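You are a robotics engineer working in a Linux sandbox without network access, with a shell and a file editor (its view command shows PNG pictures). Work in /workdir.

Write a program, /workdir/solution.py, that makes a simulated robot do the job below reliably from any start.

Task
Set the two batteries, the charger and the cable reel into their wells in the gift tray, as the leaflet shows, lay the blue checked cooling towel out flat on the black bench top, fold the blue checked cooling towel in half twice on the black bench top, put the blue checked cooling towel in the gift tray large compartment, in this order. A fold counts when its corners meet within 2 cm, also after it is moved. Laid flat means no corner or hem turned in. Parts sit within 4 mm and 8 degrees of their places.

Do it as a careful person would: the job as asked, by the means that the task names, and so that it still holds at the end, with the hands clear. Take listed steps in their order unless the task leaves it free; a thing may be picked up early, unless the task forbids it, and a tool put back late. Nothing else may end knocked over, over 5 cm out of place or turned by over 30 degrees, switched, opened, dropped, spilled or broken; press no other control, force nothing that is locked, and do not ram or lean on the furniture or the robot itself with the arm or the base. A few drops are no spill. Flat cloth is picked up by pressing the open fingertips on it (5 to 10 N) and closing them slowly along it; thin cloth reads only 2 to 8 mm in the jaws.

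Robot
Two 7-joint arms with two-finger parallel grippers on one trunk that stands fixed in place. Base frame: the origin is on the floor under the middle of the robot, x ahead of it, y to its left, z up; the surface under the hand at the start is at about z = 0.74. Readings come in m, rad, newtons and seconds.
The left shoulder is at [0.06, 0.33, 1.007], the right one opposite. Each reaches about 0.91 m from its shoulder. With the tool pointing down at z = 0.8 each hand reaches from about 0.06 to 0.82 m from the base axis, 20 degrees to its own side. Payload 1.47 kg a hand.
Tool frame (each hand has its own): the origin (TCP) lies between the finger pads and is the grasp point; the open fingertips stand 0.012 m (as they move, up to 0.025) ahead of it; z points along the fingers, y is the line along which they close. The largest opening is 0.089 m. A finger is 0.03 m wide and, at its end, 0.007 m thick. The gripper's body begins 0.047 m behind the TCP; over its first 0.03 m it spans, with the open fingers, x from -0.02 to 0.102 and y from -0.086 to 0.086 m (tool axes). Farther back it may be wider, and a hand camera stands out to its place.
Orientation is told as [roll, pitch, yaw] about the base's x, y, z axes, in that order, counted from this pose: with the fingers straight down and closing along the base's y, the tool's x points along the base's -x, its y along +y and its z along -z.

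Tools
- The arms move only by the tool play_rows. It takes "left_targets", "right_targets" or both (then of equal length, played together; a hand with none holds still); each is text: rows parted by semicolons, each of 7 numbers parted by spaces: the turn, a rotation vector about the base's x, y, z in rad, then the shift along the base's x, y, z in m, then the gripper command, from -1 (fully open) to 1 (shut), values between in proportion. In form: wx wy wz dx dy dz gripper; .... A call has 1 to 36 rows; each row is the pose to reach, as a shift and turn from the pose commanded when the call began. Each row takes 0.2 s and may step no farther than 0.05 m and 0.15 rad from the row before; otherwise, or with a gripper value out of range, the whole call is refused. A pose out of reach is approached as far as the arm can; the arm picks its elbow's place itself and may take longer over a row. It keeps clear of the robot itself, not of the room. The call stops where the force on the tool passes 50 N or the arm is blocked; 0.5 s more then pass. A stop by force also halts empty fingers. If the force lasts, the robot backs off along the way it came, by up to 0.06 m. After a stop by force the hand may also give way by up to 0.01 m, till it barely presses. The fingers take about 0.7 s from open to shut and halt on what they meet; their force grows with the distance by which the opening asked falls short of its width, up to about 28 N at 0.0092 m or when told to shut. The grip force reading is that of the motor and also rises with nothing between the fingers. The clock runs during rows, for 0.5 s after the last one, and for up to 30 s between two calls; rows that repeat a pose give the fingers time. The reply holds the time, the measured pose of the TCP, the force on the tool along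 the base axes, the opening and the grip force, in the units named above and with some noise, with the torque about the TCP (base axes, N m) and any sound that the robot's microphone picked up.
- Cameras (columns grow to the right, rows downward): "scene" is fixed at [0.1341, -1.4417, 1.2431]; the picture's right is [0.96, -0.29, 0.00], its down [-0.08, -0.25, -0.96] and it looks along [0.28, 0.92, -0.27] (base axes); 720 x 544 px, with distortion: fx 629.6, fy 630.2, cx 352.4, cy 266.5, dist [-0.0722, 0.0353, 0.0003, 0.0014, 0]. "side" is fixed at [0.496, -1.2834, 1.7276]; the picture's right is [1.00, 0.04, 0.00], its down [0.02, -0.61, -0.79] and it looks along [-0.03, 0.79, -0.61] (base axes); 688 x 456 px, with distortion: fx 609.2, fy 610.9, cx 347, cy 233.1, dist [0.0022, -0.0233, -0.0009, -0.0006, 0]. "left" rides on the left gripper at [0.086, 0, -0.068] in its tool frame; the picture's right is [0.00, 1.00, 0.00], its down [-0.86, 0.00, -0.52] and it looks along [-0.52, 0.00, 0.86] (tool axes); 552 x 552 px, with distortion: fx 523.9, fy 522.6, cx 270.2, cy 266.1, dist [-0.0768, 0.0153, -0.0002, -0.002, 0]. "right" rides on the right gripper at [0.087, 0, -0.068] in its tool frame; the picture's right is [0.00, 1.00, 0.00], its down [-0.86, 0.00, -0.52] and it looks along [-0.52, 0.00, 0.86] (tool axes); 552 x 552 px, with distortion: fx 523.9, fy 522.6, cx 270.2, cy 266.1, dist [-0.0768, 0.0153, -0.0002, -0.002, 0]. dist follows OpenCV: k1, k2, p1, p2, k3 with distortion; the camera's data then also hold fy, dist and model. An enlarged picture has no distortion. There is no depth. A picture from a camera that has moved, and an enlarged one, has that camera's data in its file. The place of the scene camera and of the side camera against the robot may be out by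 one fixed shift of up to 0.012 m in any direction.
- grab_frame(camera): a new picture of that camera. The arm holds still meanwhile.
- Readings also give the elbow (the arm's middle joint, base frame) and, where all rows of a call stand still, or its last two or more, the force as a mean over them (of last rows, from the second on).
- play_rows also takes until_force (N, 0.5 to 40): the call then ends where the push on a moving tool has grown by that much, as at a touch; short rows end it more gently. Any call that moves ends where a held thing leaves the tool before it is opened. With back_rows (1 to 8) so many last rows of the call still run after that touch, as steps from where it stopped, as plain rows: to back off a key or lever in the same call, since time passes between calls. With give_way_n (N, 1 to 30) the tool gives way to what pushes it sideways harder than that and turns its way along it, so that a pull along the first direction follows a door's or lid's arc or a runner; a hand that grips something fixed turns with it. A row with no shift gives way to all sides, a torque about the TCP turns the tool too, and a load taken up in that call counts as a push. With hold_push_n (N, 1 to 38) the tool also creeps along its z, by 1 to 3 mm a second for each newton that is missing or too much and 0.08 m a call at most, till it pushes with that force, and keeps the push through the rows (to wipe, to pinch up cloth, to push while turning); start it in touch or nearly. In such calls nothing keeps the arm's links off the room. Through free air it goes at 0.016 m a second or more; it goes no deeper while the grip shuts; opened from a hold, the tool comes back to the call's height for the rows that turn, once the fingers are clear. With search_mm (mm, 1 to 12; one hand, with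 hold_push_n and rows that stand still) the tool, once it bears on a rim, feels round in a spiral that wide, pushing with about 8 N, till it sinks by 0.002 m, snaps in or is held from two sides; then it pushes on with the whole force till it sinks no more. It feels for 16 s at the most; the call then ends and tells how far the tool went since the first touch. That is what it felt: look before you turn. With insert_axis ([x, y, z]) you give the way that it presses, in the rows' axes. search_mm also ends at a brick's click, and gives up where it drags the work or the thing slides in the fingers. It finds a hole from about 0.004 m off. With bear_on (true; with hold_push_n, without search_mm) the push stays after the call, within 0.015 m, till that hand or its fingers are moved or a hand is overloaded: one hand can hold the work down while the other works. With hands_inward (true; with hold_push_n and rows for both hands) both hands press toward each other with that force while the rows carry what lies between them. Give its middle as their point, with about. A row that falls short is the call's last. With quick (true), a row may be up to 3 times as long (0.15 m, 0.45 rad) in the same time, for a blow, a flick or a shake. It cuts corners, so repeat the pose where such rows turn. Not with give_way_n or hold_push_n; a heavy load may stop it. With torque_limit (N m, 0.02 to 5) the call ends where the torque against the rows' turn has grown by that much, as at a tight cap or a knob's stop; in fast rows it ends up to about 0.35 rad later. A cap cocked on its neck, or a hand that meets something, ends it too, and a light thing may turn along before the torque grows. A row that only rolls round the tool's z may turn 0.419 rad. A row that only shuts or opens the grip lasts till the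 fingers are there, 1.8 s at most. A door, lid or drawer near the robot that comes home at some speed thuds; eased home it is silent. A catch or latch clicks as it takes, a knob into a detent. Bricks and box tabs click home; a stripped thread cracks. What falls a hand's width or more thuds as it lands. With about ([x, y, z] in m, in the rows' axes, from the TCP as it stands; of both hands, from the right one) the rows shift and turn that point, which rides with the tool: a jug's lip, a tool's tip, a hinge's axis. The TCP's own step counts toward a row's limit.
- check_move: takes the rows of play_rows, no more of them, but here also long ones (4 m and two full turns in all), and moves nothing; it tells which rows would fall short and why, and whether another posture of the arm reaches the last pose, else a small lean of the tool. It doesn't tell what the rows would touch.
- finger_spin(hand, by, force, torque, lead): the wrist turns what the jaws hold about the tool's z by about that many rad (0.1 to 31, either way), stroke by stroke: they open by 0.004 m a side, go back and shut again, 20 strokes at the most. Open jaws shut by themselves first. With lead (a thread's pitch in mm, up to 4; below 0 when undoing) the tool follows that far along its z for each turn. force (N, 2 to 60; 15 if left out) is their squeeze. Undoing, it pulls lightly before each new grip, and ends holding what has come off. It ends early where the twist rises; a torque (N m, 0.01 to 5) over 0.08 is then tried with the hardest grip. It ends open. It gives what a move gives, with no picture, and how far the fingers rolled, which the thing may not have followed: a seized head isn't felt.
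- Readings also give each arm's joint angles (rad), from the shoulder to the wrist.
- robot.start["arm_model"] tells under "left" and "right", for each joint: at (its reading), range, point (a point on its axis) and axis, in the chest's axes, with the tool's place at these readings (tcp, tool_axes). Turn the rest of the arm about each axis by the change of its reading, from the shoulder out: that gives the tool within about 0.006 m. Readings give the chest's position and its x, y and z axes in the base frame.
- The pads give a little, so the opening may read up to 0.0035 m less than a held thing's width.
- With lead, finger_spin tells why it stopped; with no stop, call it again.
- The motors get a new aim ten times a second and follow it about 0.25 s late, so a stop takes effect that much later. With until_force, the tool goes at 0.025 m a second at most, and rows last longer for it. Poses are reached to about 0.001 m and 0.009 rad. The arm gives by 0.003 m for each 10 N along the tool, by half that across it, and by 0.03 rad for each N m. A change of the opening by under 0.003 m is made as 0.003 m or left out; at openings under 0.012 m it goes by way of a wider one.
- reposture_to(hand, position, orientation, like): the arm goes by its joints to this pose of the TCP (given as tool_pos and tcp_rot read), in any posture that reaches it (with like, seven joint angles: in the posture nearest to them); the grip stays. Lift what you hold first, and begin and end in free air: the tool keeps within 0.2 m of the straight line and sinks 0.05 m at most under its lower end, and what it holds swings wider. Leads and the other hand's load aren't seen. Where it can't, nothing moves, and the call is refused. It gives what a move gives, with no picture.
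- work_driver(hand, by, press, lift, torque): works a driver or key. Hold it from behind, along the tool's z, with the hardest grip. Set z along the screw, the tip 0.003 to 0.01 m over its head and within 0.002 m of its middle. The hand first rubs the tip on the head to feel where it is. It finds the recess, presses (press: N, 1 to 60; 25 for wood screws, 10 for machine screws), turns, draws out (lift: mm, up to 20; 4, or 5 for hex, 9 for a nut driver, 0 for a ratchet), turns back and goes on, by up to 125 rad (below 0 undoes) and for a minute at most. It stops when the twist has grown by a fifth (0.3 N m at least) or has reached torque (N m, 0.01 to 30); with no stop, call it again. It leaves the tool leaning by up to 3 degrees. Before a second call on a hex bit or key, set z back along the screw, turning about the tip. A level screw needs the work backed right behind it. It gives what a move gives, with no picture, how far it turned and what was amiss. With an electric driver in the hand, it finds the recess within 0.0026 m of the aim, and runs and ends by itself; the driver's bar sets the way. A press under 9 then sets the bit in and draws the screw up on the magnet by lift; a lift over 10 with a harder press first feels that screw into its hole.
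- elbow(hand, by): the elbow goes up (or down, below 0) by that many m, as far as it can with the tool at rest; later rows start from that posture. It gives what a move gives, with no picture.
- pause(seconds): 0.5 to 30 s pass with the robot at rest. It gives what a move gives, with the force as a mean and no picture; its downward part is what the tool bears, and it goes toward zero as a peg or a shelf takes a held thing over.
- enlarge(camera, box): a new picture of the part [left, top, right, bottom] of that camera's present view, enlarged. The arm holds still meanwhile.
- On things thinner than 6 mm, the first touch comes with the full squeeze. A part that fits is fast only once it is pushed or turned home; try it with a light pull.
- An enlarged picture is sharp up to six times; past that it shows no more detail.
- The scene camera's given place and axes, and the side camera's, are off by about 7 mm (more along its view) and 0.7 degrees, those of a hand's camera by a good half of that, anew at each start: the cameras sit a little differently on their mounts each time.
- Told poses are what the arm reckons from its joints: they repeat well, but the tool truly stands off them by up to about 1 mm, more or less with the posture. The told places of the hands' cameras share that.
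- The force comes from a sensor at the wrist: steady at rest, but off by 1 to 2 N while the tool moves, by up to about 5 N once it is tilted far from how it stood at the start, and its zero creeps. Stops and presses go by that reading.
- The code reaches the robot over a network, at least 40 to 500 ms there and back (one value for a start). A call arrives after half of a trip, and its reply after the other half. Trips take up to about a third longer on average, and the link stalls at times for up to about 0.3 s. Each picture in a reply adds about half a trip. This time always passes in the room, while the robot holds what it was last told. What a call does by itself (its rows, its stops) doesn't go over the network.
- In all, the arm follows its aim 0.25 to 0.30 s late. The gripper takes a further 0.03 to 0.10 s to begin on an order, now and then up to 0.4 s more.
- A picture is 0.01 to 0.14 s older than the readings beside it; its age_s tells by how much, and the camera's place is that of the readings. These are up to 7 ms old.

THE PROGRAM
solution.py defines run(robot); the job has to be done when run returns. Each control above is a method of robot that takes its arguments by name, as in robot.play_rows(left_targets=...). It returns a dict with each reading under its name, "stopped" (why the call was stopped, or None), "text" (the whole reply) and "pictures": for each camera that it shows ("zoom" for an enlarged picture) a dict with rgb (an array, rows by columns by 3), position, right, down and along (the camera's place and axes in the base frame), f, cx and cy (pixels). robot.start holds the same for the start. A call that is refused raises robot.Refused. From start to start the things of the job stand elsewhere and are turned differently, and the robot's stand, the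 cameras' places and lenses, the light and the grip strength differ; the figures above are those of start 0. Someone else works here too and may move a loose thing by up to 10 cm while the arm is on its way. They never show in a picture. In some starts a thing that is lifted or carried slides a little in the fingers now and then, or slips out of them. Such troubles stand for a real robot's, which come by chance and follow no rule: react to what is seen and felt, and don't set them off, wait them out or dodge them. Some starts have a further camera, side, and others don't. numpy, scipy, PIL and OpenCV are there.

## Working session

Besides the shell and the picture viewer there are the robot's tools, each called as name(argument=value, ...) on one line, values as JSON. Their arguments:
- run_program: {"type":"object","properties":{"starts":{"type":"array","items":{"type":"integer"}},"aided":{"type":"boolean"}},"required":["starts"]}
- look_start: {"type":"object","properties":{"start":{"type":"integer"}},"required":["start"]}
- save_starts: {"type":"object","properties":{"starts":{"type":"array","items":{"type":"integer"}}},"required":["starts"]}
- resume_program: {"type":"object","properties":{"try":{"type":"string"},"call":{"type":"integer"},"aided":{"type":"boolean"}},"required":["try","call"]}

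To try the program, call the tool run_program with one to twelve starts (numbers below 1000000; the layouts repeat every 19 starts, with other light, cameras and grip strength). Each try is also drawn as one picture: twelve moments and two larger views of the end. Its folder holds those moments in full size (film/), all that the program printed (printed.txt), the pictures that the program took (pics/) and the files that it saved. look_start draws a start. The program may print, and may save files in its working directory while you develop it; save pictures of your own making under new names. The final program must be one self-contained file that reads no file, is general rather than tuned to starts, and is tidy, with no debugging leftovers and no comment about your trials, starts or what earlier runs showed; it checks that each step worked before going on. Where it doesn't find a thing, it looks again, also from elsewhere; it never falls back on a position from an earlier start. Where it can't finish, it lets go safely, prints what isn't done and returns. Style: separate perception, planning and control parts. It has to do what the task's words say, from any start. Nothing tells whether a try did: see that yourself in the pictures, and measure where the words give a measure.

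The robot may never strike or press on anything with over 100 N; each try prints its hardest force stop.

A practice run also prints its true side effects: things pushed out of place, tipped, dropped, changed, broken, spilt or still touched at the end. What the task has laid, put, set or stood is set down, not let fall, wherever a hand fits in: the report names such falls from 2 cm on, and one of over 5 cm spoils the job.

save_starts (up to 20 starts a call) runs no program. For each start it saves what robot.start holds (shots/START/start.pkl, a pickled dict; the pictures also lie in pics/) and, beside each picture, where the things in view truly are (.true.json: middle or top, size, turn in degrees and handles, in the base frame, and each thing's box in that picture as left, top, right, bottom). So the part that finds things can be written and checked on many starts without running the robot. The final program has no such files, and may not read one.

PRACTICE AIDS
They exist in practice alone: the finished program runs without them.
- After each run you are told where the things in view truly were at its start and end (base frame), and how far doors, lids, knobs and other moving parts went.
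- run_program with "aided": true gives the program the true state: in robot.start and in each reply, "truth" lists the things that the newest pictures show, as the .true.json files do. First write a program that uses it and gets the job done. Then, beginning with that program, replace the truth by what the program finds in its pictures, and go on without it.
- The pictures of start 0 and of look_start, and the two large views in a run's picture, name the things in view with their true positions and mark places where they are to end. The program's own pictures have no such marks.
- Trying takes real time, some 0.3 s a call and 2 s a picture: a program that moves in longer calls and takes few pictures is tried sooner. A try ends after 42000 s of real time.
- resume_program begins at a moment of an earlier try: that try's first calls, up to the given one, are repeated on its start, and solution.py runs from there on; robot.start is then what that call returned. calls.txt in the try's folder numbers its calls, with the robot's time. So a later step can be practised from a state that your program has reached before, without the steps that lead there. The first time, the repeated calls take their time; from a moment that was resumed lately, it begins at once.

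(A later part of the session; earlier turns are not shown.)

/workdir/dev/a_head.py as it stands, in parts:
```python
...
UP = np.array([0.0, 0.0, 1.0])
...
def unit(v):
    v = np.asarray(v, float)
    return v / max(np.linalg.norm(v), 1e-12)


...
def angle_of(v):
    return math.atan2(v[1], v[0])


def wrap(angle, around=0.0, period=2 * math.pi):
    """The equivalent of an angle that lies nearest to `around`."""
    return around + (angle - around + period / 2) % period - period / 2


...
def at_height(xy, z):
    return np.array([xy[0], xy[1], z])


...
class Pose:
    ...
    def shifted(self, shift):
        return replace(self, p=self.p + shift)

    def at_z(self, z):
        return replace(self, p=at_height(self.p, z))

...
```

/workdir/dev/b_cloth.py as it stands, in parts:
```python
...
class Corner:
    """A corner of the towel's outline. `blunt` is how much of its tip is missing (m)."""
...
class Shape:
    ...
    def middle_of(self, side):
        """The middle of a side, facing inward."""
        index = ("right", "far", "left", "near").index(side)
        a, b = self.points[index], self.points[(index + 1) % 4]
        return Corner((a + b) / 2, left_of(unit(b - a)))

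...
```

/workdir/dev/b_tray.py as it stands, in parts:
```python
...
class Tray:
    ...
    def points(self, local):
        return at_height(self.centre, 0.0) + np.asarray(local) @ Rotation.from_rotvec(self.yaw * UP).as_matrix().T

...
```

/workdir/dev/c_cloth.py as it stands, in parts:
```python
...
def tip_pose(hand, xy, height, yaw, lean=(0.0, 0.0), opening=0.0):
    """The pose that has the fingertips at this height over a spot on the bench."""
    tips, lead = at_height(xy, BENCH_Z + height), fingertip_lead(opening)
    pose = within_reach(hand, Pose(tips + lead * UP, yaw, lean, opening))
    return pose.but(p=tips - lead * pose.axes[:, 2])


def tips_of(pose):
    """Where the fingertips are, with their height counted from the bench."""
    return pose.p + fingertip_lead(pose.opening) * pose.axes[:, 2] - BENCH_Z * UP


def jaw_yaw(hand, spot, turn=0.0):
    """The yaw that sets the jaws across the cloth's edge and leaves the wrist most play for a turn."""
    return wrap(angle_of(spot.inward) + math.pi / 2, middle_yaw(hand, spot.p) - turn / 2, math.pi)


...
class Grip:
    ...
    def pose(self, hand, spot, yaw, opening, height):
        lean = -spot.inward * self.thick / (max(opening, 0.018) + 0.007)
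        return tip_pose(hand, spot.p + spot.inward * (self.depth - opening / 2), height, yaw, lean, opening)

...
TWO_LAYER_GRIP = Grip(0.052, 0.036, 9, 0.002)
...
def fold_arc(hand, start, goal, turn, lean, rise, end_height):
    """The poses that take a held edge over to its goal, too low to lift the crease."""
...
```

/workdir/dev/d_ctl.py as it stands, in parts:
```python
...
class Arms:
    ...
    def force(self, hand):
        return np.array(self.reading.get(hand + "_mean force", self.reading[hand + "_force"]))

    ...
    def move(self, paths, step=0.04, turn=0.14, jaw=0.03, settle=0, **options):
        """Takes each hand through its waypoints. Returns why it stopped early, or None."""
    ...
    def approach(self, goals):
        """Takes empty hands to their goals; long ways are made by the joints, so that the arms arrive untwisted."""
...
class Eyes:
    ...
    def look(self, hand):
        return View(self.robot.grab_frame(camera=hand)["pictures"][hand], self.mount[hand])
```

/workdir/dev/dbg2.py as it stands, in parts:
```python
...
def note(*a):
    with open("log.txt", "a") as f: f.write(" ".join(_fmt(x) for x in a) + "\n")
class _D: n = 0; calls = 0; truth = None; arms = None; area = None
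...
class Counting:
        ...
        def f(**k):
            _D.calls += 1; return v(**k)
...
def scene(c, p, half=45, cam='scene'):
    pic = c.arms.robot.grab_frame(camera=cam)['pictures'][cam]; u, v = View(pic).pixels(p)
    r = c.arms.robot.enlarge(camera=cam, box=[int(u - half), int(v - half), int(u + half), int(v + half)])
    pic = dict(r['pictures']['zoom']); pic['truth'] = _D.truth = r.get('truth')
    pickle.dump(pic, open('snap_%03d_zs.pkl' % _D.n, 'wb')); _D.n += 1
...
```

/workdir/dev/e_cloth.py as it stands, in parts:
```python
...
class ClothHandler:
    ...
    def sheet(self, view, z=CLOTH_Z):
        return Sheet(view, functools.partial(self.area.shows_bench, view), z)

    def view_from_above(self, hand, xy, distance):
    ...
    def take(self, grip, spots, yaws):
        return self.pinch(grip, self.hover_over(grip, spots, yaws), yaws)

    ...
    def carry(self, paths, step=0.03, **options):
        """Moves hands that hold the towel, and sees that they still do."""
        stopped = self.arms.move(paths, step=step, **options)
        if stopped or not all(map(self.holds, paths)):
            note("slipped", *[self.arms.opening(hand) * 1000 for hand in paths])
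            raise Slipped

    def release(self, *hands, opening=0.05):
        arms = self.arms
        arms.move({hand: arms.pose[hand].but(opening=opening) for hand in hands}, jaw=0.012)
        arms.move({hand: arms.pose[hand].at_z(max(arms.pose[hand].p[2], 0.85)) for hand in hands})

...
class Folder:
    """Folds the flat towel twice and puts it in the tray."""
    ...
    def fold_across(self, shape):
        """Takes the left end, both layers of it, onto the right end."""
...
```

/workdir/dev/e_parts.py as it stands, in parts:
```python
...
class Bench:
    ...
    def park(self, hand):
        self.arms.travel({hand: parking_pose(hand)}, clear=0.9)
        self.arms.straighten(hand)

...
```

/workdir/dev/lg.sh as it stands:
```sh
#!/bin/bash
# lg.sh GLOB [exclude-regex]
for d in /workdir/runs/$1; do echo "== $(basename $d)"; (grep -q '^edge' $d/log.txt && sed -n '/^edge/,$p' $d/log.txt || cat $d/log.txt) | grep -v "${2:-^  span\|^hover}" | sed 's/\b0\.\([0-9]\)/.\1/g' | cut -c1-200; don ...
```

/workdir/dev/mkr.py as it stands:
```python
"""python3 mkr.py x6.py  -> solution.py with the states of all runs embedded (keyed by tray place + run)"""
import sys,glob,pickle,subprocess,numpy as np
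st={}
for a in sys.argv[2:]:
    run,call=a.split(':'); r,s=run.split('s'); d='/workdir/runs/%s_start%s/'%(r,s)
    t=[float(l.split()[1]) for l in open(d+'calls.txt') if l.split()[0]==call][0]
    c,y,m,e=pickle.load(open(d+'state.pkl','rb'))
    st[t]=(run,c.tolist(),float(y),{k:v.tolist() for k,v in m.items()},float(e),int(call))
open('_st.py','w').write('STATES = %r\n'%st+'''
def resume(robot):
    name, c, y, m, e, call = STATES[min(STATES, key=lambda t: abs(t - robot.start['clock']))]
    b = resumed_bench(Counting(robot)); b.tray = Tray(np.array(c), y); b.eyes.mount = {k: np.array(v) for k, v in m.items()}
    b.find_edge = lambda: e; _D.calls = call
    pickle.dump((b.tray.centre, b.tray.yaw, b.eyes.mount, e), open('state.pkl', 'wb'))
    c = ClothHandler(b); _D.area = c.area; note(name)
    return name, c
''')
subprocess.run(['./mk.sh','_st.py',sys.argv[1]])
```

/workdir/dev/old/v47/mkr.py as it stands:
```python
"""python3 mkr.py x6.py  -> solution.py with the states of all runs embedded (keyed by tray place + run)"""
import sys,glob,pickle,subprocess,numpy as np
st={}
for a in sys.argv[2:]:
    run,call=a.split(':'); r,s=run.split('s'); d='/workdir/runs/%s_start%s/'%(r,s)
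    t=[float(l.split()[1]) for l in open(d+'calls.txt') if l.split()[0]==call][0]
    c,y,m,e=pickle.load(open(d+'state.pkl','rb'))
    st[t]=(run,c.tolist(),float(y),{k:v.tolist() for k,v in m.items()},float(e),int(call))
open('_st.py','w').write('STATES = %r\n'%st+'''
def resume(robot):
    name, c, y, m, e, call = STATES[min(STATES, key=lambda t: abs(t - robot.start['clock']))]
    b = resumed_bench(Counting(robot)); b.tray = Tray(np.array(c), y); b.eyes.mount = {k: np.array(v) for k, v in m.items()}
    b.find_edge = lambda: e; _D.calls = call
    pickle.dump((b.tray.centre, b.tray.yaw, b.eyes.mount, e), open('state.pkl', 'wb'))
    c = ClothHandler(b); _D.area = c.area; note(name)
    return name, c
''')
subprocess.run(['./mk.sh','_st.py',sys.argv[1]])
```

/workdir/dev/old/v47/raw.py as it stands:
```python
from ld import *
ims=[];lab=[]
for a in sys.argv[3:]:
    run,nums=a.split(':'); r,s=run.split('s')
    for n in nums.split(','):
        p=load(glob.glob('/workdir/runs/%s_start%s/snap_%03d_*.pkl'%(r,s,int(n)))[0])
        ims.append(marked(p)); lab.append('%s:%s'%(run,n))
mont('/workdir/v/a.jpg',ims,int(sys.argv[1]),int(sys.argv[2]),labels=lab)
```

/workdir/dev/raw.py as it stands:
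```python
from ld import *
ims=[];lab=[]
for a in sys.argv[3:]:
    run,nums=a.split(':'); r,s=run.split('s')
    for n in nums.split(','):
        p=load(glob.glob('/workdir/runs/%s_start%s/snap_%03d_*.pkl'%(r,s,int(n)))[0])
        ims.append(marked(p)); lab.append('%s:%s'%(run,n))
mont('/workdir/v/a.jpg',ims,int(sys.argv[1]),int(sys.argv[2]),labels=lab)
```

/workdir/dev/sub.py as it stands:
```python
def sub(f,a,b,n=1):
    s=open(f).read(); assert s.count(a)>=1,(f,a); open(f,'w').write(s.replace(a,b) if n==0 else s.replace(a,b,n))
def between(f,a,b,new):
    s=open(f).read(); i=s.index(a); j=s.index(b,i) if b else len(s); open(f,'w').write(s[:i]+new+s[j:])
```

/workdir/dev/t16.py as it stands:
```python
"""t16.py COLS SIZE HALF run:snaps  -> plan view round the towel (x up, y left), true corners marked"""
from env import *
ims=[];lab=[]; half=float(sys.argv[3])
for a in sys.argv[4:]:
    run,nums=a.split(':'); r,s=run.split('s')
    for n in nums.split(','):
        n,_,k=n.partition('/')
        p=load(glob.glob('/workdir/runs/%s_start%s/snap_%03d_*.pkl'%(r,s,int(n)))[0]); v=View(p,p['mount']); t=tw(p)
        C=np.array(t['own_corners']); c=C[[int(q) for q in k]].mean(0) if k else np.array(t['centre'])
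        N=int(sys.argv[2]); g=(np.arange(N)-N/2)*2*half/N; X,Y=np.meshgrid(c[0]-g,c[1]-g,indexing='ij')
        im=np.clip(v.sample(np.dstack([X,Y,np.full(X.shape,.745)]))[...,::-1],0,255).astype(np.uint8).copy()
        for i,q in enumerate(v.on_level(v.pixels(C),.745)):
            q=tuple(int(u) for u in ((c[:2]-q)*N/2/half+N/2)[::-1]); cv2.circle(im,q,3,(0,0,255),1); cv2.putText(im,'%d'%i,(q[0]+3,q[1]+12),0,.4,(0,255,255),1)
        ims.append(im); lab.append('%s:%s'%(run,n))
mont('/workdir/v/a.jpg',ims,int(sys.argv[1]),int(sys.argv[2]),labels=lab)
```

View /workdir/v/a.jpg

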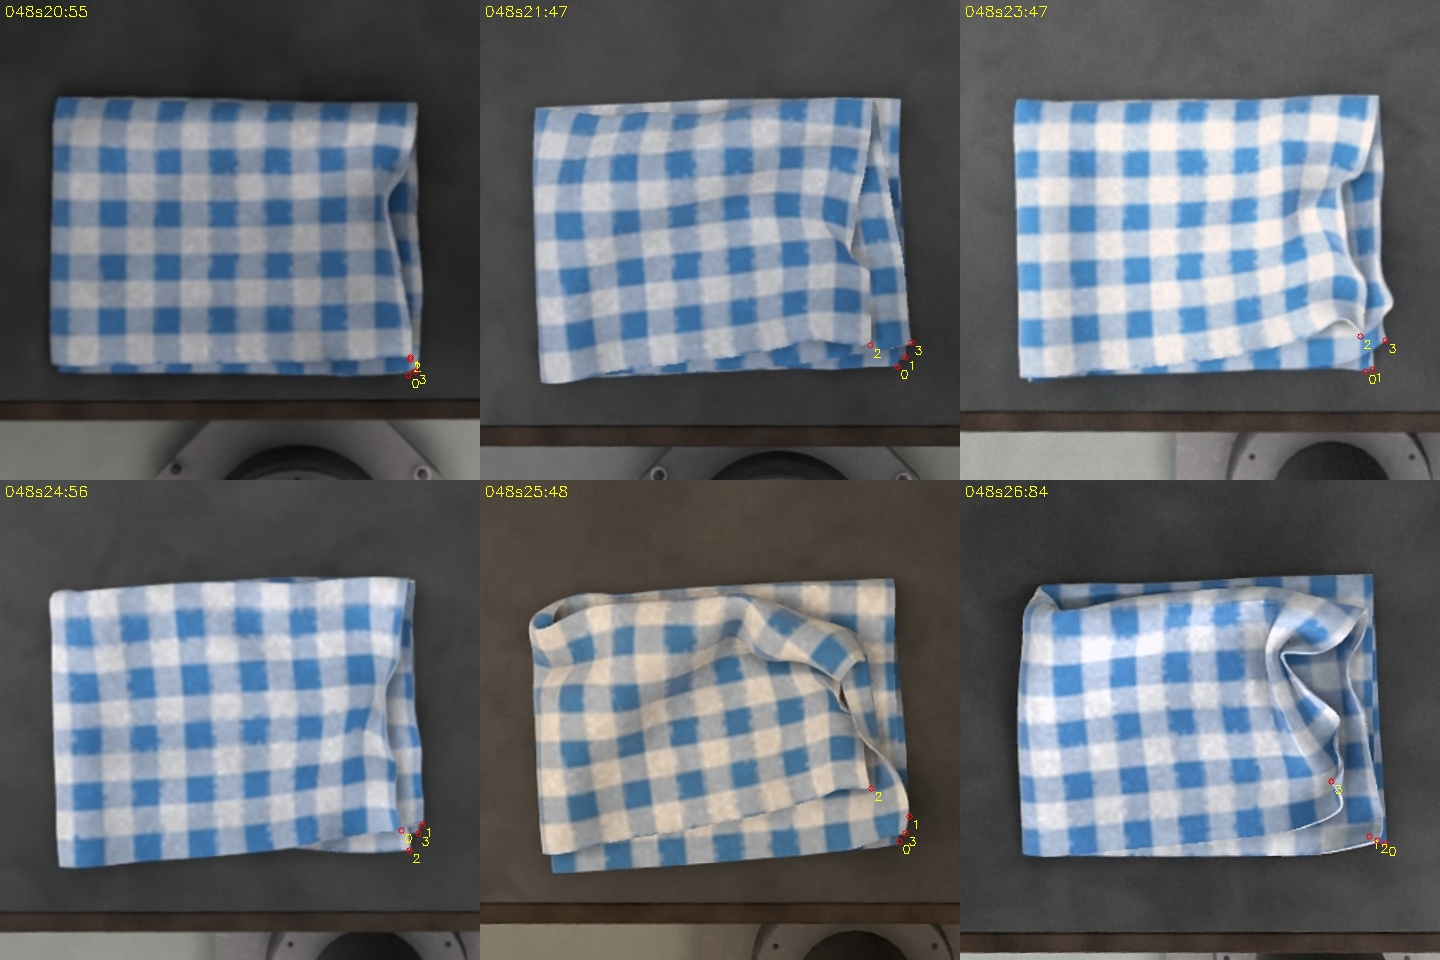

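```bash
cd /workdir/dev; cat >> dbg2.py <<'E'
def rel(tag, cloth=None, hand=None):
    """corners relative to the lowest one, mm"""
    t = [t for t in _D.truth or [] if 'towel' in t['name']]
    if not t: return note(tag, _D.n - 1, 'no truth')
    c = np.array(t[0]['own_corners']); d = np.linalg.norm(c[:, None] - c, axis=2).max()
    note(tag, _D.n - 1, c.mean(0)[:2], ' '.join('%d,%d,%d' % tuple(v) for v in ((c - [*c.mean(0)[:2], .741]) * 1000).round()), 'SPREAD %.0f' % (d * 1000))
E
cat > x11.py <<'E'
def top(c, xy, tag, hand='left', d=0.3):
    v = c.view_from_above(hand, xy, d); rel(tag); return v
def brush(c, hand, a, b, h, step=0.012):
    sp = Corner(b, unit(a - b)); yaw = jaw_yaw(hand, sp)
    s, e = tip_pose(hand, a, h, yaw), tip_pose(hand, b, h, yaw)
    c.arms.approach({hand: s.shifted(0.035 * UP)}); c.arms.move({hand: [s, e]}, step=step); note('  f', c.arms.force(hand)); c.arms.move({hand: e.at_z(0.84)})
def slide(c, hand, a, d, push=2.0):
    A = c.arms; yaw = jaw_yaw(hand, Corner(a, -unit(d))); s = tip_pose(hand, a, 0.008, yaw)
    A.approach({hand: s.shifted(0.03 * UP)}); A.move({hand: s}, step=0.01); A.move({hand: s.shifted(-0.008 * UP)}, step=0.002, until_force=push)
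    note('  touch', tips_of(A.pose[hand])[2] * 1000, A.force(hand))
    A.move({hand: A.pose[hand].shifted(at_height(d, 0))}, step=0.004); note('  f', A.force(hand)); A.move({hand: A.pose[hand].at_z(0.84)})
def run(robot):
    name, c = resume(robot); a = c.arms; f = Folder(c)
    shape = c.sheet(c.eyes.look('left')).shape
    f.fold_across(shape); P = shape.points[0]; mid = c.last_seen
    ex, ey = shape.middle_of('near').inward, shape.middle_of('right').inward
    top(c, mid, 'folded'); scene(c, at_height(P + .05 * ex + .05 * ey, .75), 50)
    brush(c, 'left', P + .075 * ex + .1 * ey, P + .075 * ex - .015 * ey, 0.0075); top(c, mid, 'mid')
    brush(c, 'left', P + .065 * ex + .065 * ey, P - .012 * ex - .012 * ey, 0.0075); top(c, mid, 'diag'); scene(c, at_height(P + .05 * ex + .05 * ey, .75), 50)
    slide(c, 'left', P + .045 * ex + .045 * ey, -.008 * (ex + ey)); top(c, mid, 'slid')
E
python3 mkr.py x11.py 048s21:244 048s23:242 048s25:248 048s20:337; sed -n '243,245p' ../runs/048_start21/calls.txt | cut -c1-100
```

```text
243 471.8 s play_rows
244 472.1 s grab_frame
245 473.4 s play_rows
```

resume_program(try="048_start21", call=244, aided=true)

```text
start 21: the program ran to its end; ended at 554 s after 46 calls; force stops 0; side effects: none; picture: runs/049_start21/film.png
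truly, at the start (base frame, m): gift battery middle [0.488, 0.038, 0.749], turned -98.0 degrees; gift battery middle [0.417, -0.225, 0.749], turned 79.0 degrees; charger middle [0.423, -0.382, 0.751], turned -110.0 degrees; cable reel middle [0.576, -0.104, 0.749], turned 63.0 degrees; blue checked cooling towel middle [0.65, 0.381, 0.758], its own corners [[0.583, 0.434, 0.741], [0.541, 0.366, 0.741], [0.757, 0.375, 0.742], [0.744, 0.485, 0.741]], 29% lying open; black bench top top [0.72, -0.02, 0.74], turned 90.0 degrees; gift tray large compartment top [0.61, -0.291, 0.744], turned -90.0 degrees; gift tray middle [0.61, -0.34, 0.755], turned -90.0 degrees; leaflet middle [0.905, -0.311, 0.873], turned -85.0 degrees
truly, at the end (base frame, m): gift battery middle [0.558, -0.442, 0.753], turned 0.0 degrees; gift battery middle [0.516, -0.44, 0.754], turned -1.0 degrees; charger middle [0.619, -0.44, 0.755], turned -90.0 degrees; cable reel middle [0.689, -0.44, 0.753], turned 62.0 degrees; blue checked cooling towel middle [0.475, 0.01, 0.745], its own corners [[0.406, -0.072, 0.744], [0.409, -0.077, 0.744], [0.414, -0.098, 0.746], [0.41, -0.088, 0.749]], 26% lying open; black bench top top [0.72, -0.02, 0.74], turned 90.0 degrees; gift tray large compartment top [0.61, -0.291, 0.744], turned -90.0 degrees
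```

resume_program(try="048_start25", call=248, aided=true)

```text
start 25: the program ran to its end; ended at 529 s after 48 calls; force stops 0; side effects: none; picture: runs/050_start25/film.png
truly, at the start (base frame, m): gift battery middle [0.492, 0.223, 0.749], turned -96.0 degrees; gift battery middle [0.323, -0.044, 0.749], turned -94.0 degrees; charger middle [0.321, -0.263, 0.751], turned 9.0 degrees; cable reel middle [0.473, 0.092, 0.749], turned -98.0 degrees; blue checked cooling towel middle [0.56, 0.485, 0.757], its own corners [[0.533, 0.569, 0.741], [0.462, 0.522, 0.741], [0.642, 0.403, 0.749], [0.724, 0.524, 0.741]], 32% lying open; black bench top top [0.62, 0.13, 0.74], turned 90.0 degrees; gift tray large compartment top [0.51, -0.141, 0.744], turned -90.0 degrees; gift tray middle [0.51, -0.19, 0.755], turned -90.0 degrees
truly, at the end (base frame, m): gift battery middle [0.416, -0.29, 0.753], turned -1.0 degrees; gift battery middle [0.458, -0.29, 0.753], turned 0.0 degrees; charger middle [0.519, -0.29, 0.755], turned -90.0 degrees; cable reel middle [0.59, -0.291, 0.753], turned -100.0 degrees; blue checked cooling towel middle [0.375, 0.103, 0.747], its own corners [[0.306, 0.026, 0.741], [0.316, 0.019, 0.741], [0.347, -0.028, 0.741], [0.303, 0.019, 0.751]], 26% lying open; black bench top top [0.62, 0.13, 0.74], turned 90.0 degrees; gift tray large compartment top [0.51, -0.141, 0.744], turned -90.0 degrees; gift tray middle [0.51, -0.19, 0.755], turned -90.0 degrees
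```

```bash
cd /workdir/dev; ./lg.sh '0[45][90]*'
```

```text
== 040_start3
029s3
survey 0 call 214 .504 ([142. 400. 151. 397.] 11 (1 2 0 9)) [[.289,.09,.745],[.298,.088,.746],[.294,.483,.742],[.294,.466,.752]] .500
J left [.314 .448 .799] 3.958 [-1.1 -.8  .6  2.7  .4  1.1] [-1.2 -.4  .8  2.9  .5  .6]
< stroke snap 1 t 473 real 21 None
survey 1 call 226 .509 ([142. 401. 153. 398.] 3 (0 2 0 9)) [[.289,.09,.743],[.298,.087,.744],[.294,.483,.742],[.285,.472,.744]] .500
  touch (1.800 .970 9.400 6.722)
pinched 7.600
survey 3 call 245 .260 ([147. 198. 153. 206.] 2 (7 0 3 4)) [[.289,.091,.741],[.297,.088,.742],[.31,.09,.759],[.3,.091,.754]] .260
  touch (3.000 1.897 8.130 -21.106)
  touch (2.100 1.995 8.200 7.620)
pinched 4.400
J right [ .511 -.157  .97 ] -1.575 [ .9 -.1 -.4  2.6 -.4  .4] [ 1.  -0.  -.8  2.1  .5  1. ]
packed 9 [ .51  -.188] [[.42,-.126,.745],[.578,-.137,.747],[.415,-.088,.766],[.424,-.081,.753]] .250
== 049_start21
048s21
  touch (2.000 1.370 8.760 -2.297)
pinched 3.200
folded 2 [ .416 -.062] -9,-9,6 -5,-13,7 7,4,21 8,18,18 SPREAD 35
  f [ .3 -.2  .3]
mid 4 [ .412 -.082] -6,11,4 -3,5,5 8,-13,10 0,-4,12 SPREAD 28
  f [.5 .2 .6]
diag 5 [ .412 -.083] -6,12,4 -3,6,4 9,-14,6 0,-4,10 SPREAD 30
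  touch 4.361 [-.5 -.2  1.7]
  f [.5 .3 1.6]
slid 7 [ .41  -.084] -4,12,3 -1,7,3 4,-14,5 0,-4,8 SPREAD 27
== 050_start25
048s25
  touch (2.000 .670 11.170 .045)
pinched 4.100
folded 2 [.319 .025] -13,0,2 -1,-5,0 23,10,9 -8,-4,15 SPREAD 38
  f [.4 0.  .2]
mid 4 [.319 .01 ] -13,16,0 -3,9,0 30,-34,0 -15,10,10 SPREAD 66
  f [ .6 -.3  .2]
diag 5 [.319 .01 ] -13,16,0 -3,9,0 30,-34,0 -15,9,10 SPREAD 66
  touch 3.761 [-.4  .3  2.7]
  f [1.2 .1 1.6]
slid 7 [.318 .009] -12,17,0 -2,10,0 29,-37,0 -15,10,10 SPREAD 68
```

```bash
cd /workdir/dev; python3 - <<'E'
import subprocess,cv2,numpy as np
subprocess.run('python3 t16.py 4 400 .14 049s21:0,2,4,7 050s25:0,2,4,7',shell=True); a=cv2.imread('../v/a.jpg')
subprocess.run('python3 raw.py 4 400 049s21:3,6 050s25:3,6',shell=True); b=cv2.imread('../v/a.jpg')
cv2.imwrite('../v/a.jpg',np.vstack([a,b]))
E
```

```text
(no output)
```

View /workdir/v/a.jpg

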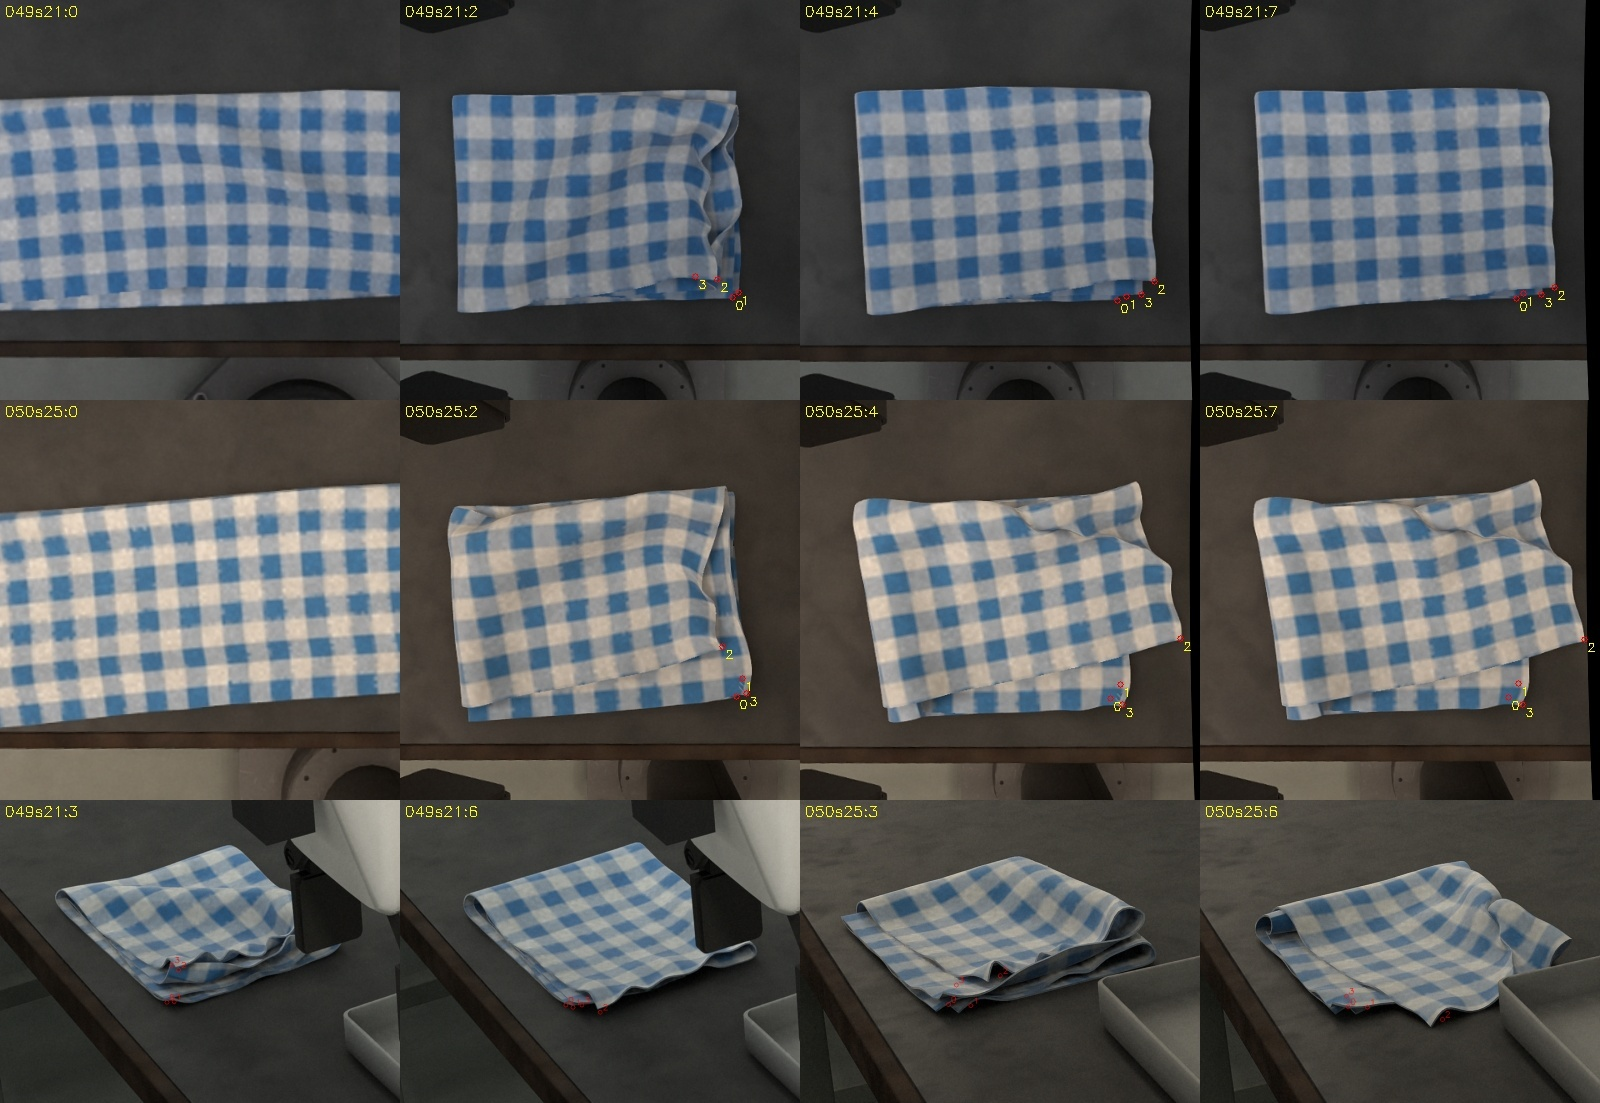

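```bash
cd /workdir/dev
python3 - <<'E'
from sub import *
between('x11.py','def run(robot):',None,'''def iron(c, hand, spots, along, opening, h, push=5.0):
    A = c.arms
    for k, xy in enumerate(spots):
        yaw = jaw_yaw(hand, Corner(xy, along)); s = tip_pose(hand, xy, h, yaw, opening=opening)
        (A.move if k else A.approach)({hand: s.shifted(0.03 * UP)})
        A.move({hand: s.shifted(0.003 * UP)}, step=0.012); A.move({hand: s.shifted(-0.004 * UP)}, step=0.003, until_force=push)
        note('  iron', tips_of(A.pose[hand])[2] * 1000, A.force(hand))
        A.move({hand: s.shifted(0.03 * UP)})
    A.move({hand: s.at_z(0.84)})
def run(robot):
    name, c = resume(robot); a = c.arms; f = Folder(c)
    shape = c.sheet(c.eyes.look('left')).shape; rel('half')
    ex, ey = shape.middle_of('near').inward, shape.middle_of('right').inward; M = shape.points.mean(0); F = shape.middle_of('far').p
    scene(c, at_height(M, .75), 70)
    iron(c, 'left', [F - .004 * ex + t * ey for t in (.05, .15, -.05, -.15)], ey, 0.043, 0.002)
    shape = c.sheet(top(c, M, 'ironed', d=.45)).shape; note(shape.sides); scene(c, at_height(M, .75), 70)
    f.fold_across(shape); P = shape.points[0]; mid = c.last_seen
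    q = c.sheet(top(c, mid, 'folded')).shape; note(q.sides); scene(c, at_height(P + .05 * ex + .08 * ey, .75), 50)
    L = q.middle_of('left').p
    iron(c, 'left', [L - .004 * ey + t * ex for t in (-.03, .03)], ex, 0.053 , 0.005)
    q = c.sheet(top(c, mid, 'ironed2')).shape; note(q.sides); scene(c, at_height(P + .05 * ex + .08 * ey, .75), 50)
    brush(c, 'left', P + .06 * ex + .1 * ey, P + .025 * ex - .015 * ey, 0.009); top(c, mid, 'mid'); scene(c, at_height(P + .05 * ex + .08 * ey, .75), 50)
''')
E
python3 mkr.py x11.py 048s21:244 048s23:242 048s25:248 048s20:337
```

```text
(no output)
```

resume_program(try="048_start21", call=244, aided=true)

```text
start 21: the program ran to its end; ended at 577 s after 72 calls; force stops 0; side effects: none; picture: runs/051_start21/film.png
truly, at the start (base frame, m): gift battery middle [0.488, 0.038, 0.749], turned -98.0 degrees; gift battery middle [0.417, -0.225, 0.749], turned 79.0 degrees; charger middle [0.423, -0.382, 0.751], turned -110.0 degrees; cable reel middle [0.576, -0.104, 0.749], turned 63.0 degrees; blue checked cooling towel middle [0.65, 0.381, 0.758], its own corners [[0.583, 0.434, 0.741], [0.541, 0.366, 0.741], [0.757, 0.375, 0.742], [0.744, 0.485, 0.741]], 29% lying open; black bench top top [0.72, -0.02, 0.74], turned 90.0 degrees; gift tray large compartment top [0.61, -0.291, 0.744], turned -90.0 degrees; gift tray middle [0.61, -0.34, 0.755], turned -90.0 degrees; leaflet middle [0.905, -0.311, 0.873], turned -85.0 degrees
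truly, at the end (base frame, m): gift battery middle [0.558, -0.442, 0.753], turned 0.0 degrees; gift battery middle [0.516, -0.44, 0.754], turned -1.0 degrees; charger middle [0.619, -0.44, 0.755], turned -90.0 degrees; cable reel middle [0.689, -0.44, 0.753], turned 62.0 degrees; blue checked cooling towel middle [0.474, 0.022, 0.744], its own corners [[0.407, -0.073, 0.747], [0.409, -0.076, 0.746], [0.416, -0.064, 0.757], [0.421, -0.081, 0.752]], 26% lying open; black bench top top [0.72, -0.02, 0.74], turned 90.0 degrees; gift tray large compartment top [0.61, -0.291, 0.744], turned -90.0 degrees
```

resume_program(try="048_start25", call=248, aided=true)

```text
start 25: the program ran to its end; ended at 549 s after 72 calls; force stops 0; side effects: none; picture: runs/052_start25/film.png
truly, at the start (base frame, m): gift battery middle [0.492, 0.223, 0.749], turned -96.0 degrees; gift battery middle [0.323, -0.044, 0.749], turned -94.0 degrees; charger middle [0.321, -0.263, 0.751], turned 9.0 degrees; cable reel middle [0.473, 0.092, 0.749], turned -98.0 degrees; blue checked cooling towel middle [0.56, 0.485, 0.757], its own corners [[0.533, 0.569, 0.741], [0.462, 0.522, 0.741], [0.642, 0.403, 0.749], [0.724, 0.524, 0.741]], 32% lying open; black bench top top [0.62, 0.13, 0.74], turned 90.0 degrees; gift tray large compartment top [0.51, -0.141, 0.744], turned -90.0 degrees; gift tray middle [0.51, -0.19, 0.755], turned -90.0 degrees
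truly, at the end (base frame, m): gift battery middle [0.416, -0.29, 0.753], turned -1.0 degrees; gift battery middle [0.458, -0.29, 0.753], turned 0.0 degrees; charger middle [0.519, -0.29, 0.755], turned -90.0 degrees; cable reel middle [0.59, -0.291, 0.753], turned -100.0 degrees; blue checked cooling towel middle [0.374, 0.128, 0.746], its own corners [[0.312, 0.026, 0.744], [0.32, 0.021, 0.741], [0.331, 0.055, 0.746], [0.319, 0.025, 0.758]], 27% lying open; black bench top top [0.62, 0.13, 0.74], turned 90.0 degrees; gift tray large compartment top [0.51, -0.141, 0.744], turned -90.0 degrees; gift tray middle [0.51, -0.19, 0.755], turned -90.0 degrees
```

```bash
cd /workdir/dev; ./lg.sh '05[12]*'
```

```text
== 051_start21
048s21
half 0 [.401 .119] 5,-191,6 10,-195,7 -9,198,0 -5,187,2 SPREAD 394
  iron 2.859 [-.1  .2  1.3]
  iron 3.059 [-.3  .7  1.8]
  iron 2.958 [0.  .1 1.4]
  iron 3.359 [.2 .2 1.3]
ironed 2 [.401 .119] 6,-191,7 10,-194,7 -9,198,0 -6,187,2 SPREAD 393
[.148 .398 .15  .396]
  touch (2.000 1.570 8.130 -2.803)
pinched 2.700
folded 5 [ .415 -.073] -7,-1,7 -5,-3,6 4,13,21 8,-8,12 SPREAD 24
[.147 .197 .15  .207]
  iron 5.529 [-.2 -.2  2.3]
  iron 6.429 [ 0.  -.1  3. ]
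ironed2 7 [ .414 -.072] -7,-1,6 -4,-3,6 4,13,21 8,-8,12 SPREAD 23
[.148 .198 .149 .205]
  f [ .4 -.2  .5]
mid 9 [ .413 -.073] -6,1,6 -4,-3,5 3,9,16 8,-8,11 SPREAD 18
== 052_start25
048s25
half 0 [.297 .215] 11,-192,4 21,-196,0 -6,198,2 -25,189,0 SPREAD 395
  iron 2.259 [-.1 -.1  1.7]
  iron 2.559 [ .1 -.8  2.4]
  iron 2.258 [.5 0.  1.5]
  iron 2.759 [ 0.  -.2  1.4]
ironed 2 [.302 .216] 10,-189,5 19,-194,0 -5,196,2 -23,186,0 SPREAD 391
[.147 .389 .152 .394]
  touch (2.000 .775 12.820 10.179)
pinched 3.200
folded 5 [.322 .034] -10,-7,4 -1,-12,0 11,22,4 -1,-4,20 SPREAD 36
[.148 .205 .154 .217]
  iron 3.329 [-.4 -.2  4.7]
  iron 2.629 [-.2 -.2  2. ]
ironed2 7 [.322 .034] -10,-7,4 -1,-12,0 11,22,4 -1,-5,19 SPREAD 36
[.148 .205 .154 .219]
  f [ .3 -.3  .1]
mid 9 [.321 .032] -9,-6,3 -1,-11,0 11,23,5 -2,-7,17 SPREAD 36
```

```bash
cd /workdir/dev; python3 - <<'E'
import subprocess,cv2,numpy as np
subprocess.run('python3 raw.py 4 400 051s21:1,3,6,10 052s25:1,3,6,10',shell=True); b=cv2.imread('../v/a.jpg')
subprocess.run('python3 t16.py 4 400 .14 051s21:5,9 052s25:5,9',shell=True); a=cv2.imread('../v/a.jpg')
cv2.imwrite('../v/a.jpg',np.vstack([b,a]))
E
```

```text
(no output)
```

View /workdir/v/a.jpg

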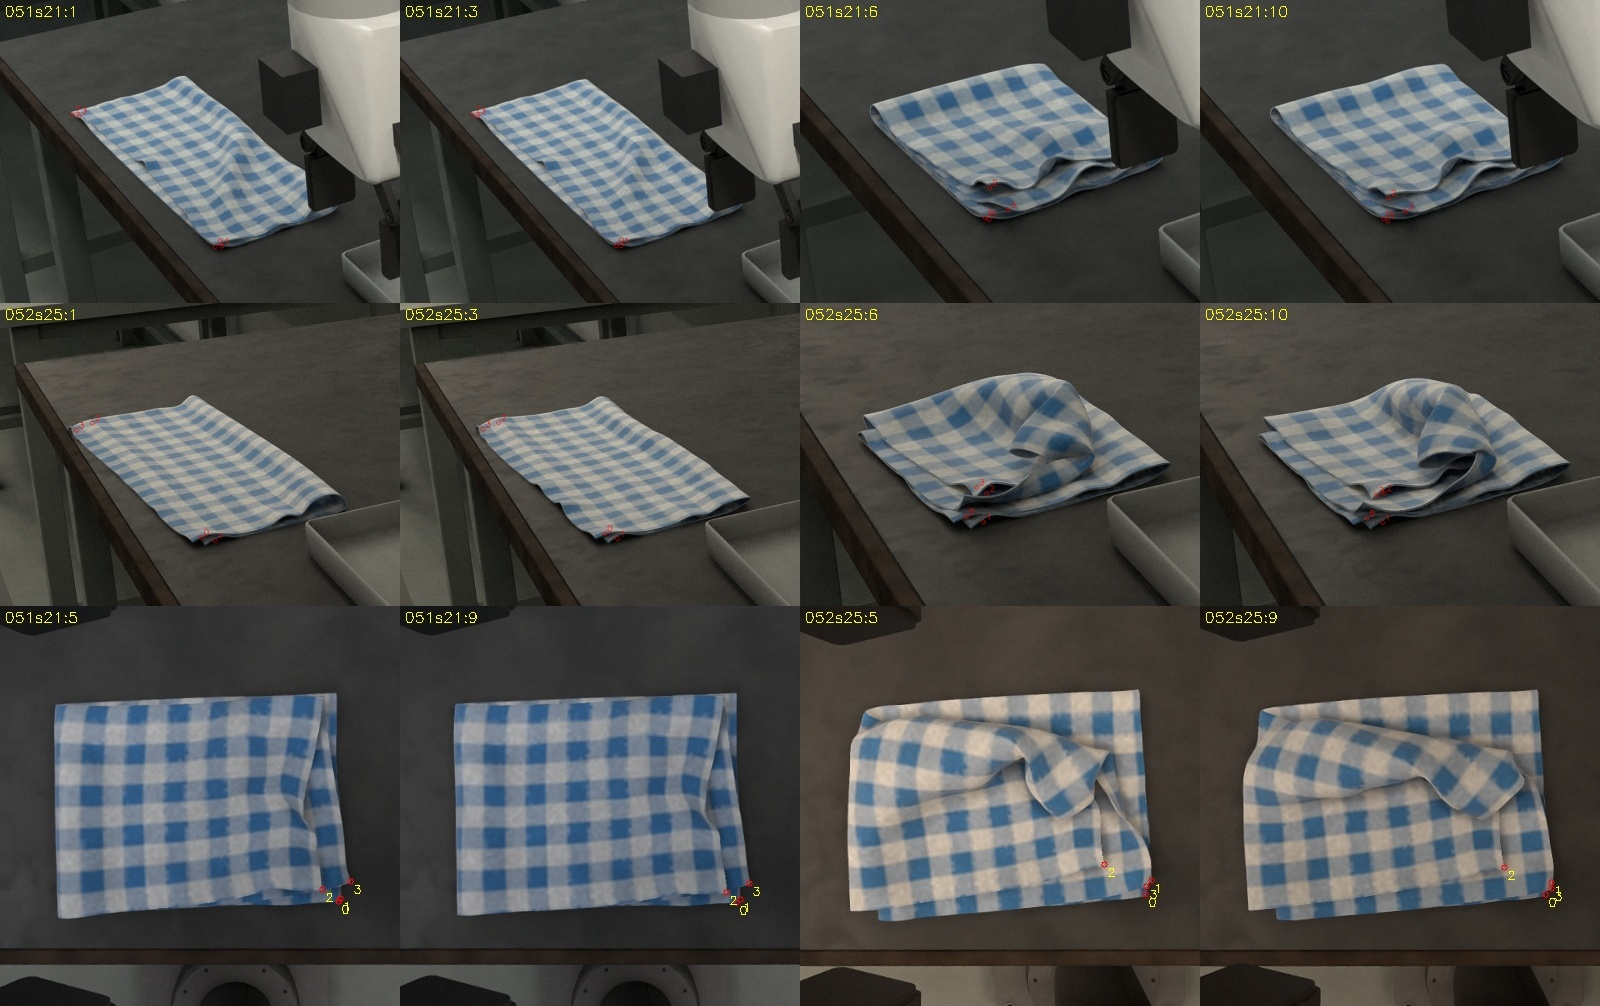

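```bash
cd /workdir/dev; python3 - <<'E'
from sub import *
between('x11.py','def run(robot):',None,'''def run(robot):
    name, c = resume(robot); a = c.arms; f = Folder(c)
    shape = c.sheet(c.eyes.look('left')).shape; rel('half')
    ex, ey = shape.middle_of('near').inward, shape.middle_of('right').inward; M = shape.points.mean(0); P = shape.points[0]
    spot, target = shape.middle_of("left"), shape.middle_of("right")
    spot.p = spot.p + OFF * ex; target.p = target.p + OFF * ex
    start = c.take(TWO_LAYER_GRIP, {"left": spot}, {"left": jaw_yaw("left", spot)})["left"]
    turn = wrap(angle_of(-target.inward) - angle_of(spot.inward))
    arc = fold_arc("left", start, target.p + GOAL * target.inward, turn, -LEAN * target.inward, RISE, 0.02)
    for pose in [a.pose['left']] + arc:
        c.carry({"left": pose}, step=0.025)
        if FILM: scene(c, (pose.p + at_height(M, .75)) / 2, 55)
    c.release("left", opening=0.04)
    scene(c, at_height(P + .05 * ex + .08 * ey, .75), 50)
    top(c, (M + target.p) / 2, 'folded')
OFF, GOAL, LEAN, RISE, FILM = 0, .04, .3, .09, 1
''')
E
python3 mkr.py x11.py 048s21:244 048s23:242 048s25:248 048s20:337
```

```text
(no output)
```

resume_program(try="048_start25", call=248, aided=true)

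```text
start 25: the program ran to its end; ended at 487 s after 41 calls; force stops 0; side effects: none; picture: runs/053_start25/film.png
truly, at the start (base frame, m): gift battery middle [0.492, 0.223, 0.749], turned -96.0 degrees; gift battery middle [0.323, -0.044, 0.749], turned -94.0 degrees; charger middle [0.321, -0.263, 0.751], turned 9.0 degrees; cable reel middle [0.473, 0.092, 0.749], turned -98.0 degrees; blue checked cooling towel middle [0.56, 0.485, 0.757], its own corners [[0.533, 0.569, 0.741], [0.462, 0.522, 0.741], [0.642, 0.403, 0.749], [0.724, 0.524, 0.741]], 32% lying open; black bench top top [0.62, 0.13, 0.74], turned 90.0 degrees; gift tray large compartment top [0.51, -0.141, 0.744], turned -90.0 degrees; gift tray middle [0.51, -0.19, 0.755], turned -90.0 degrees
truly, at the end (base frame, m): gift battery middle [0.416, -0.29, 0.753], turned -1.0 degrees; gift battery middle [0.458, -0.29, 0.753], turned 0.0 degrees; charger middle [0.519, -0.29, 0.755], turned -90.0 degrees; cable reel middle [0.59, -0.291, 0.753], turned -100.0 degrees; blue checked cooling towel middle [0.372, 0.122, 0.749], its own corners [[0.305, 0.027, 0.744], [0.319, 0.021, 0.741], [0.339, 0.054, 0.767], [0.31, 0.019, 0.758]], 25% lying open; black bench top top [0.62, 0.13, 0.74], turned 90.0 degrees; gift tray large compartment top [0.51, -0.141, 0.744], turned -90.0 degrees; gift tray middle [0.51, -0.19, 0.755], turned -90.0 degrees
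```

```bash
cd /workdir/dev; ./lg.sh '053*'; python3 raw.py 4 420 053s25:2,3,4,5,6,7,8,9
```

```text
== 053_start25
048s25
half 0 [.297 .215] 11,-192,4 21,-196,0 -6,198,2 -25,189,0 SPREAD 395
  touch (2.000 .767 10.990 4.801)
pinched 4.300
folded 10 [.318 .03 ] -13,-3,3 1,-9,0 21,24,26 -8,-11,17 SPREAD 49
```

View /workdir/v/a.jpg

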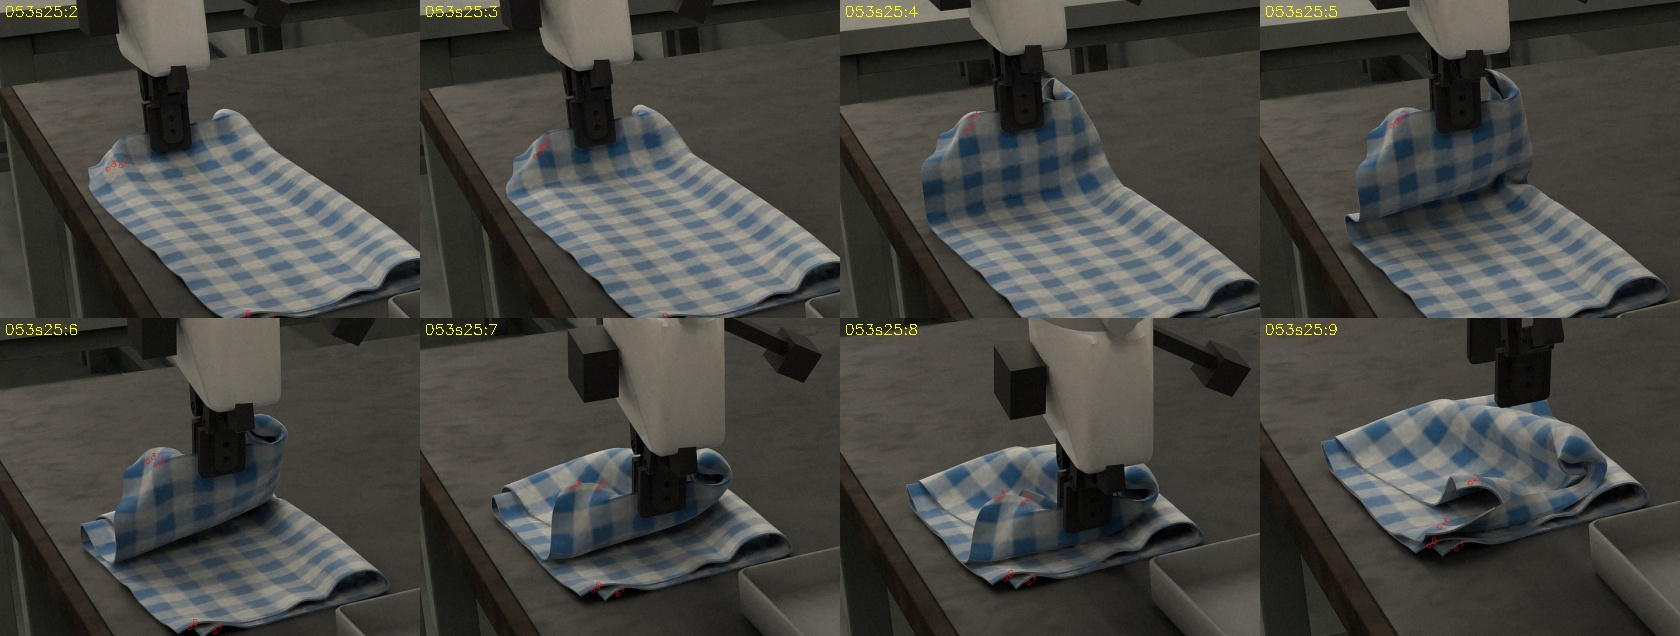

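```bash
cd /workdir/dev
python3 - <<'E'
from sub import *
between('x11.py','def run(robot):',None,'''def hold(c, xy, ex, ey, push=6):
    A = c.arms; yaw = wrap(angle_of(-ey), math.pi * 1.5)
    s = tip_pose('left', xy, 0.008, yaw, 0.45 * ey, 0.08)
    A.approach({'left': s.shifted(0.05 * UP)}); A.move({'left': s}, step=0.012)
    A.move({'left': s}, settle=3, hold_push_n=push, bear_on=True); note('  hold', tips_of(A.pose['left'])[2] * 1000, A.force('left'))
def run(robot):
    name, c = resume(robot); a = c.arms; f = Folder(c)
    shape = c.sheet(c.eyes.look('left')).shape; rel('half')
    ex, ey = shape.middle_of('near').inward, shape.middle_of('right').inward; M = shape.points.mean(0); P = shape.points[0]
    at = lambda x, y: P + x * ex + y * ey
    def shot(tag): scene(c, at_height(at(.06, .08), .75), 50); rel(tag)
    spot, target = shape.middle_of("left"), shape.middle_of("right")
    spot.p = spot.p + OFF * ex; target.p = target.p + OFF * ex
    start = c.take(TWO_LAYER_GRIP, {"left": spot}, {"left": jaw_yaw("left", spot)})["left"]
    turn = wrap(angle_of(-target.inward) - angle_of(spot.inward))
    c.carry({"left": fold_arc("left", start, target.p + GOAL * target.inward, turn, -LEAN * target.inward, RISE, 0.02)}, step=0.025)
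    c.release("left", opening=0.04); shot('folded')
    hold(c, at(.074, .16), ex, ey)
    for k, (p, q) in enumerate((((.074, .085), (.074, -.015)), ((.085, .09), (.15, -.012)), ((.06, .085), (-.008, -.012)))):
        brush(c, 'right', at(*p), at(*q), GAP); a.move({'right': a.pose['right'].at_z(.9)}); shot('brush%d' % k)
    a.move({'left': a.pose['left'].at_z(.85)}); c.bench.park('right')
    top(c, (M + target.p) / 2, 'done')
OFF, GOAL, LEAN, RISE, GAP = 0, .04, .3, .09, .007
''')
E
python3 mkr.py x11.py 048s21:244 048s23:242 048s25:248 048s20:337
```

```text
(no output)
```

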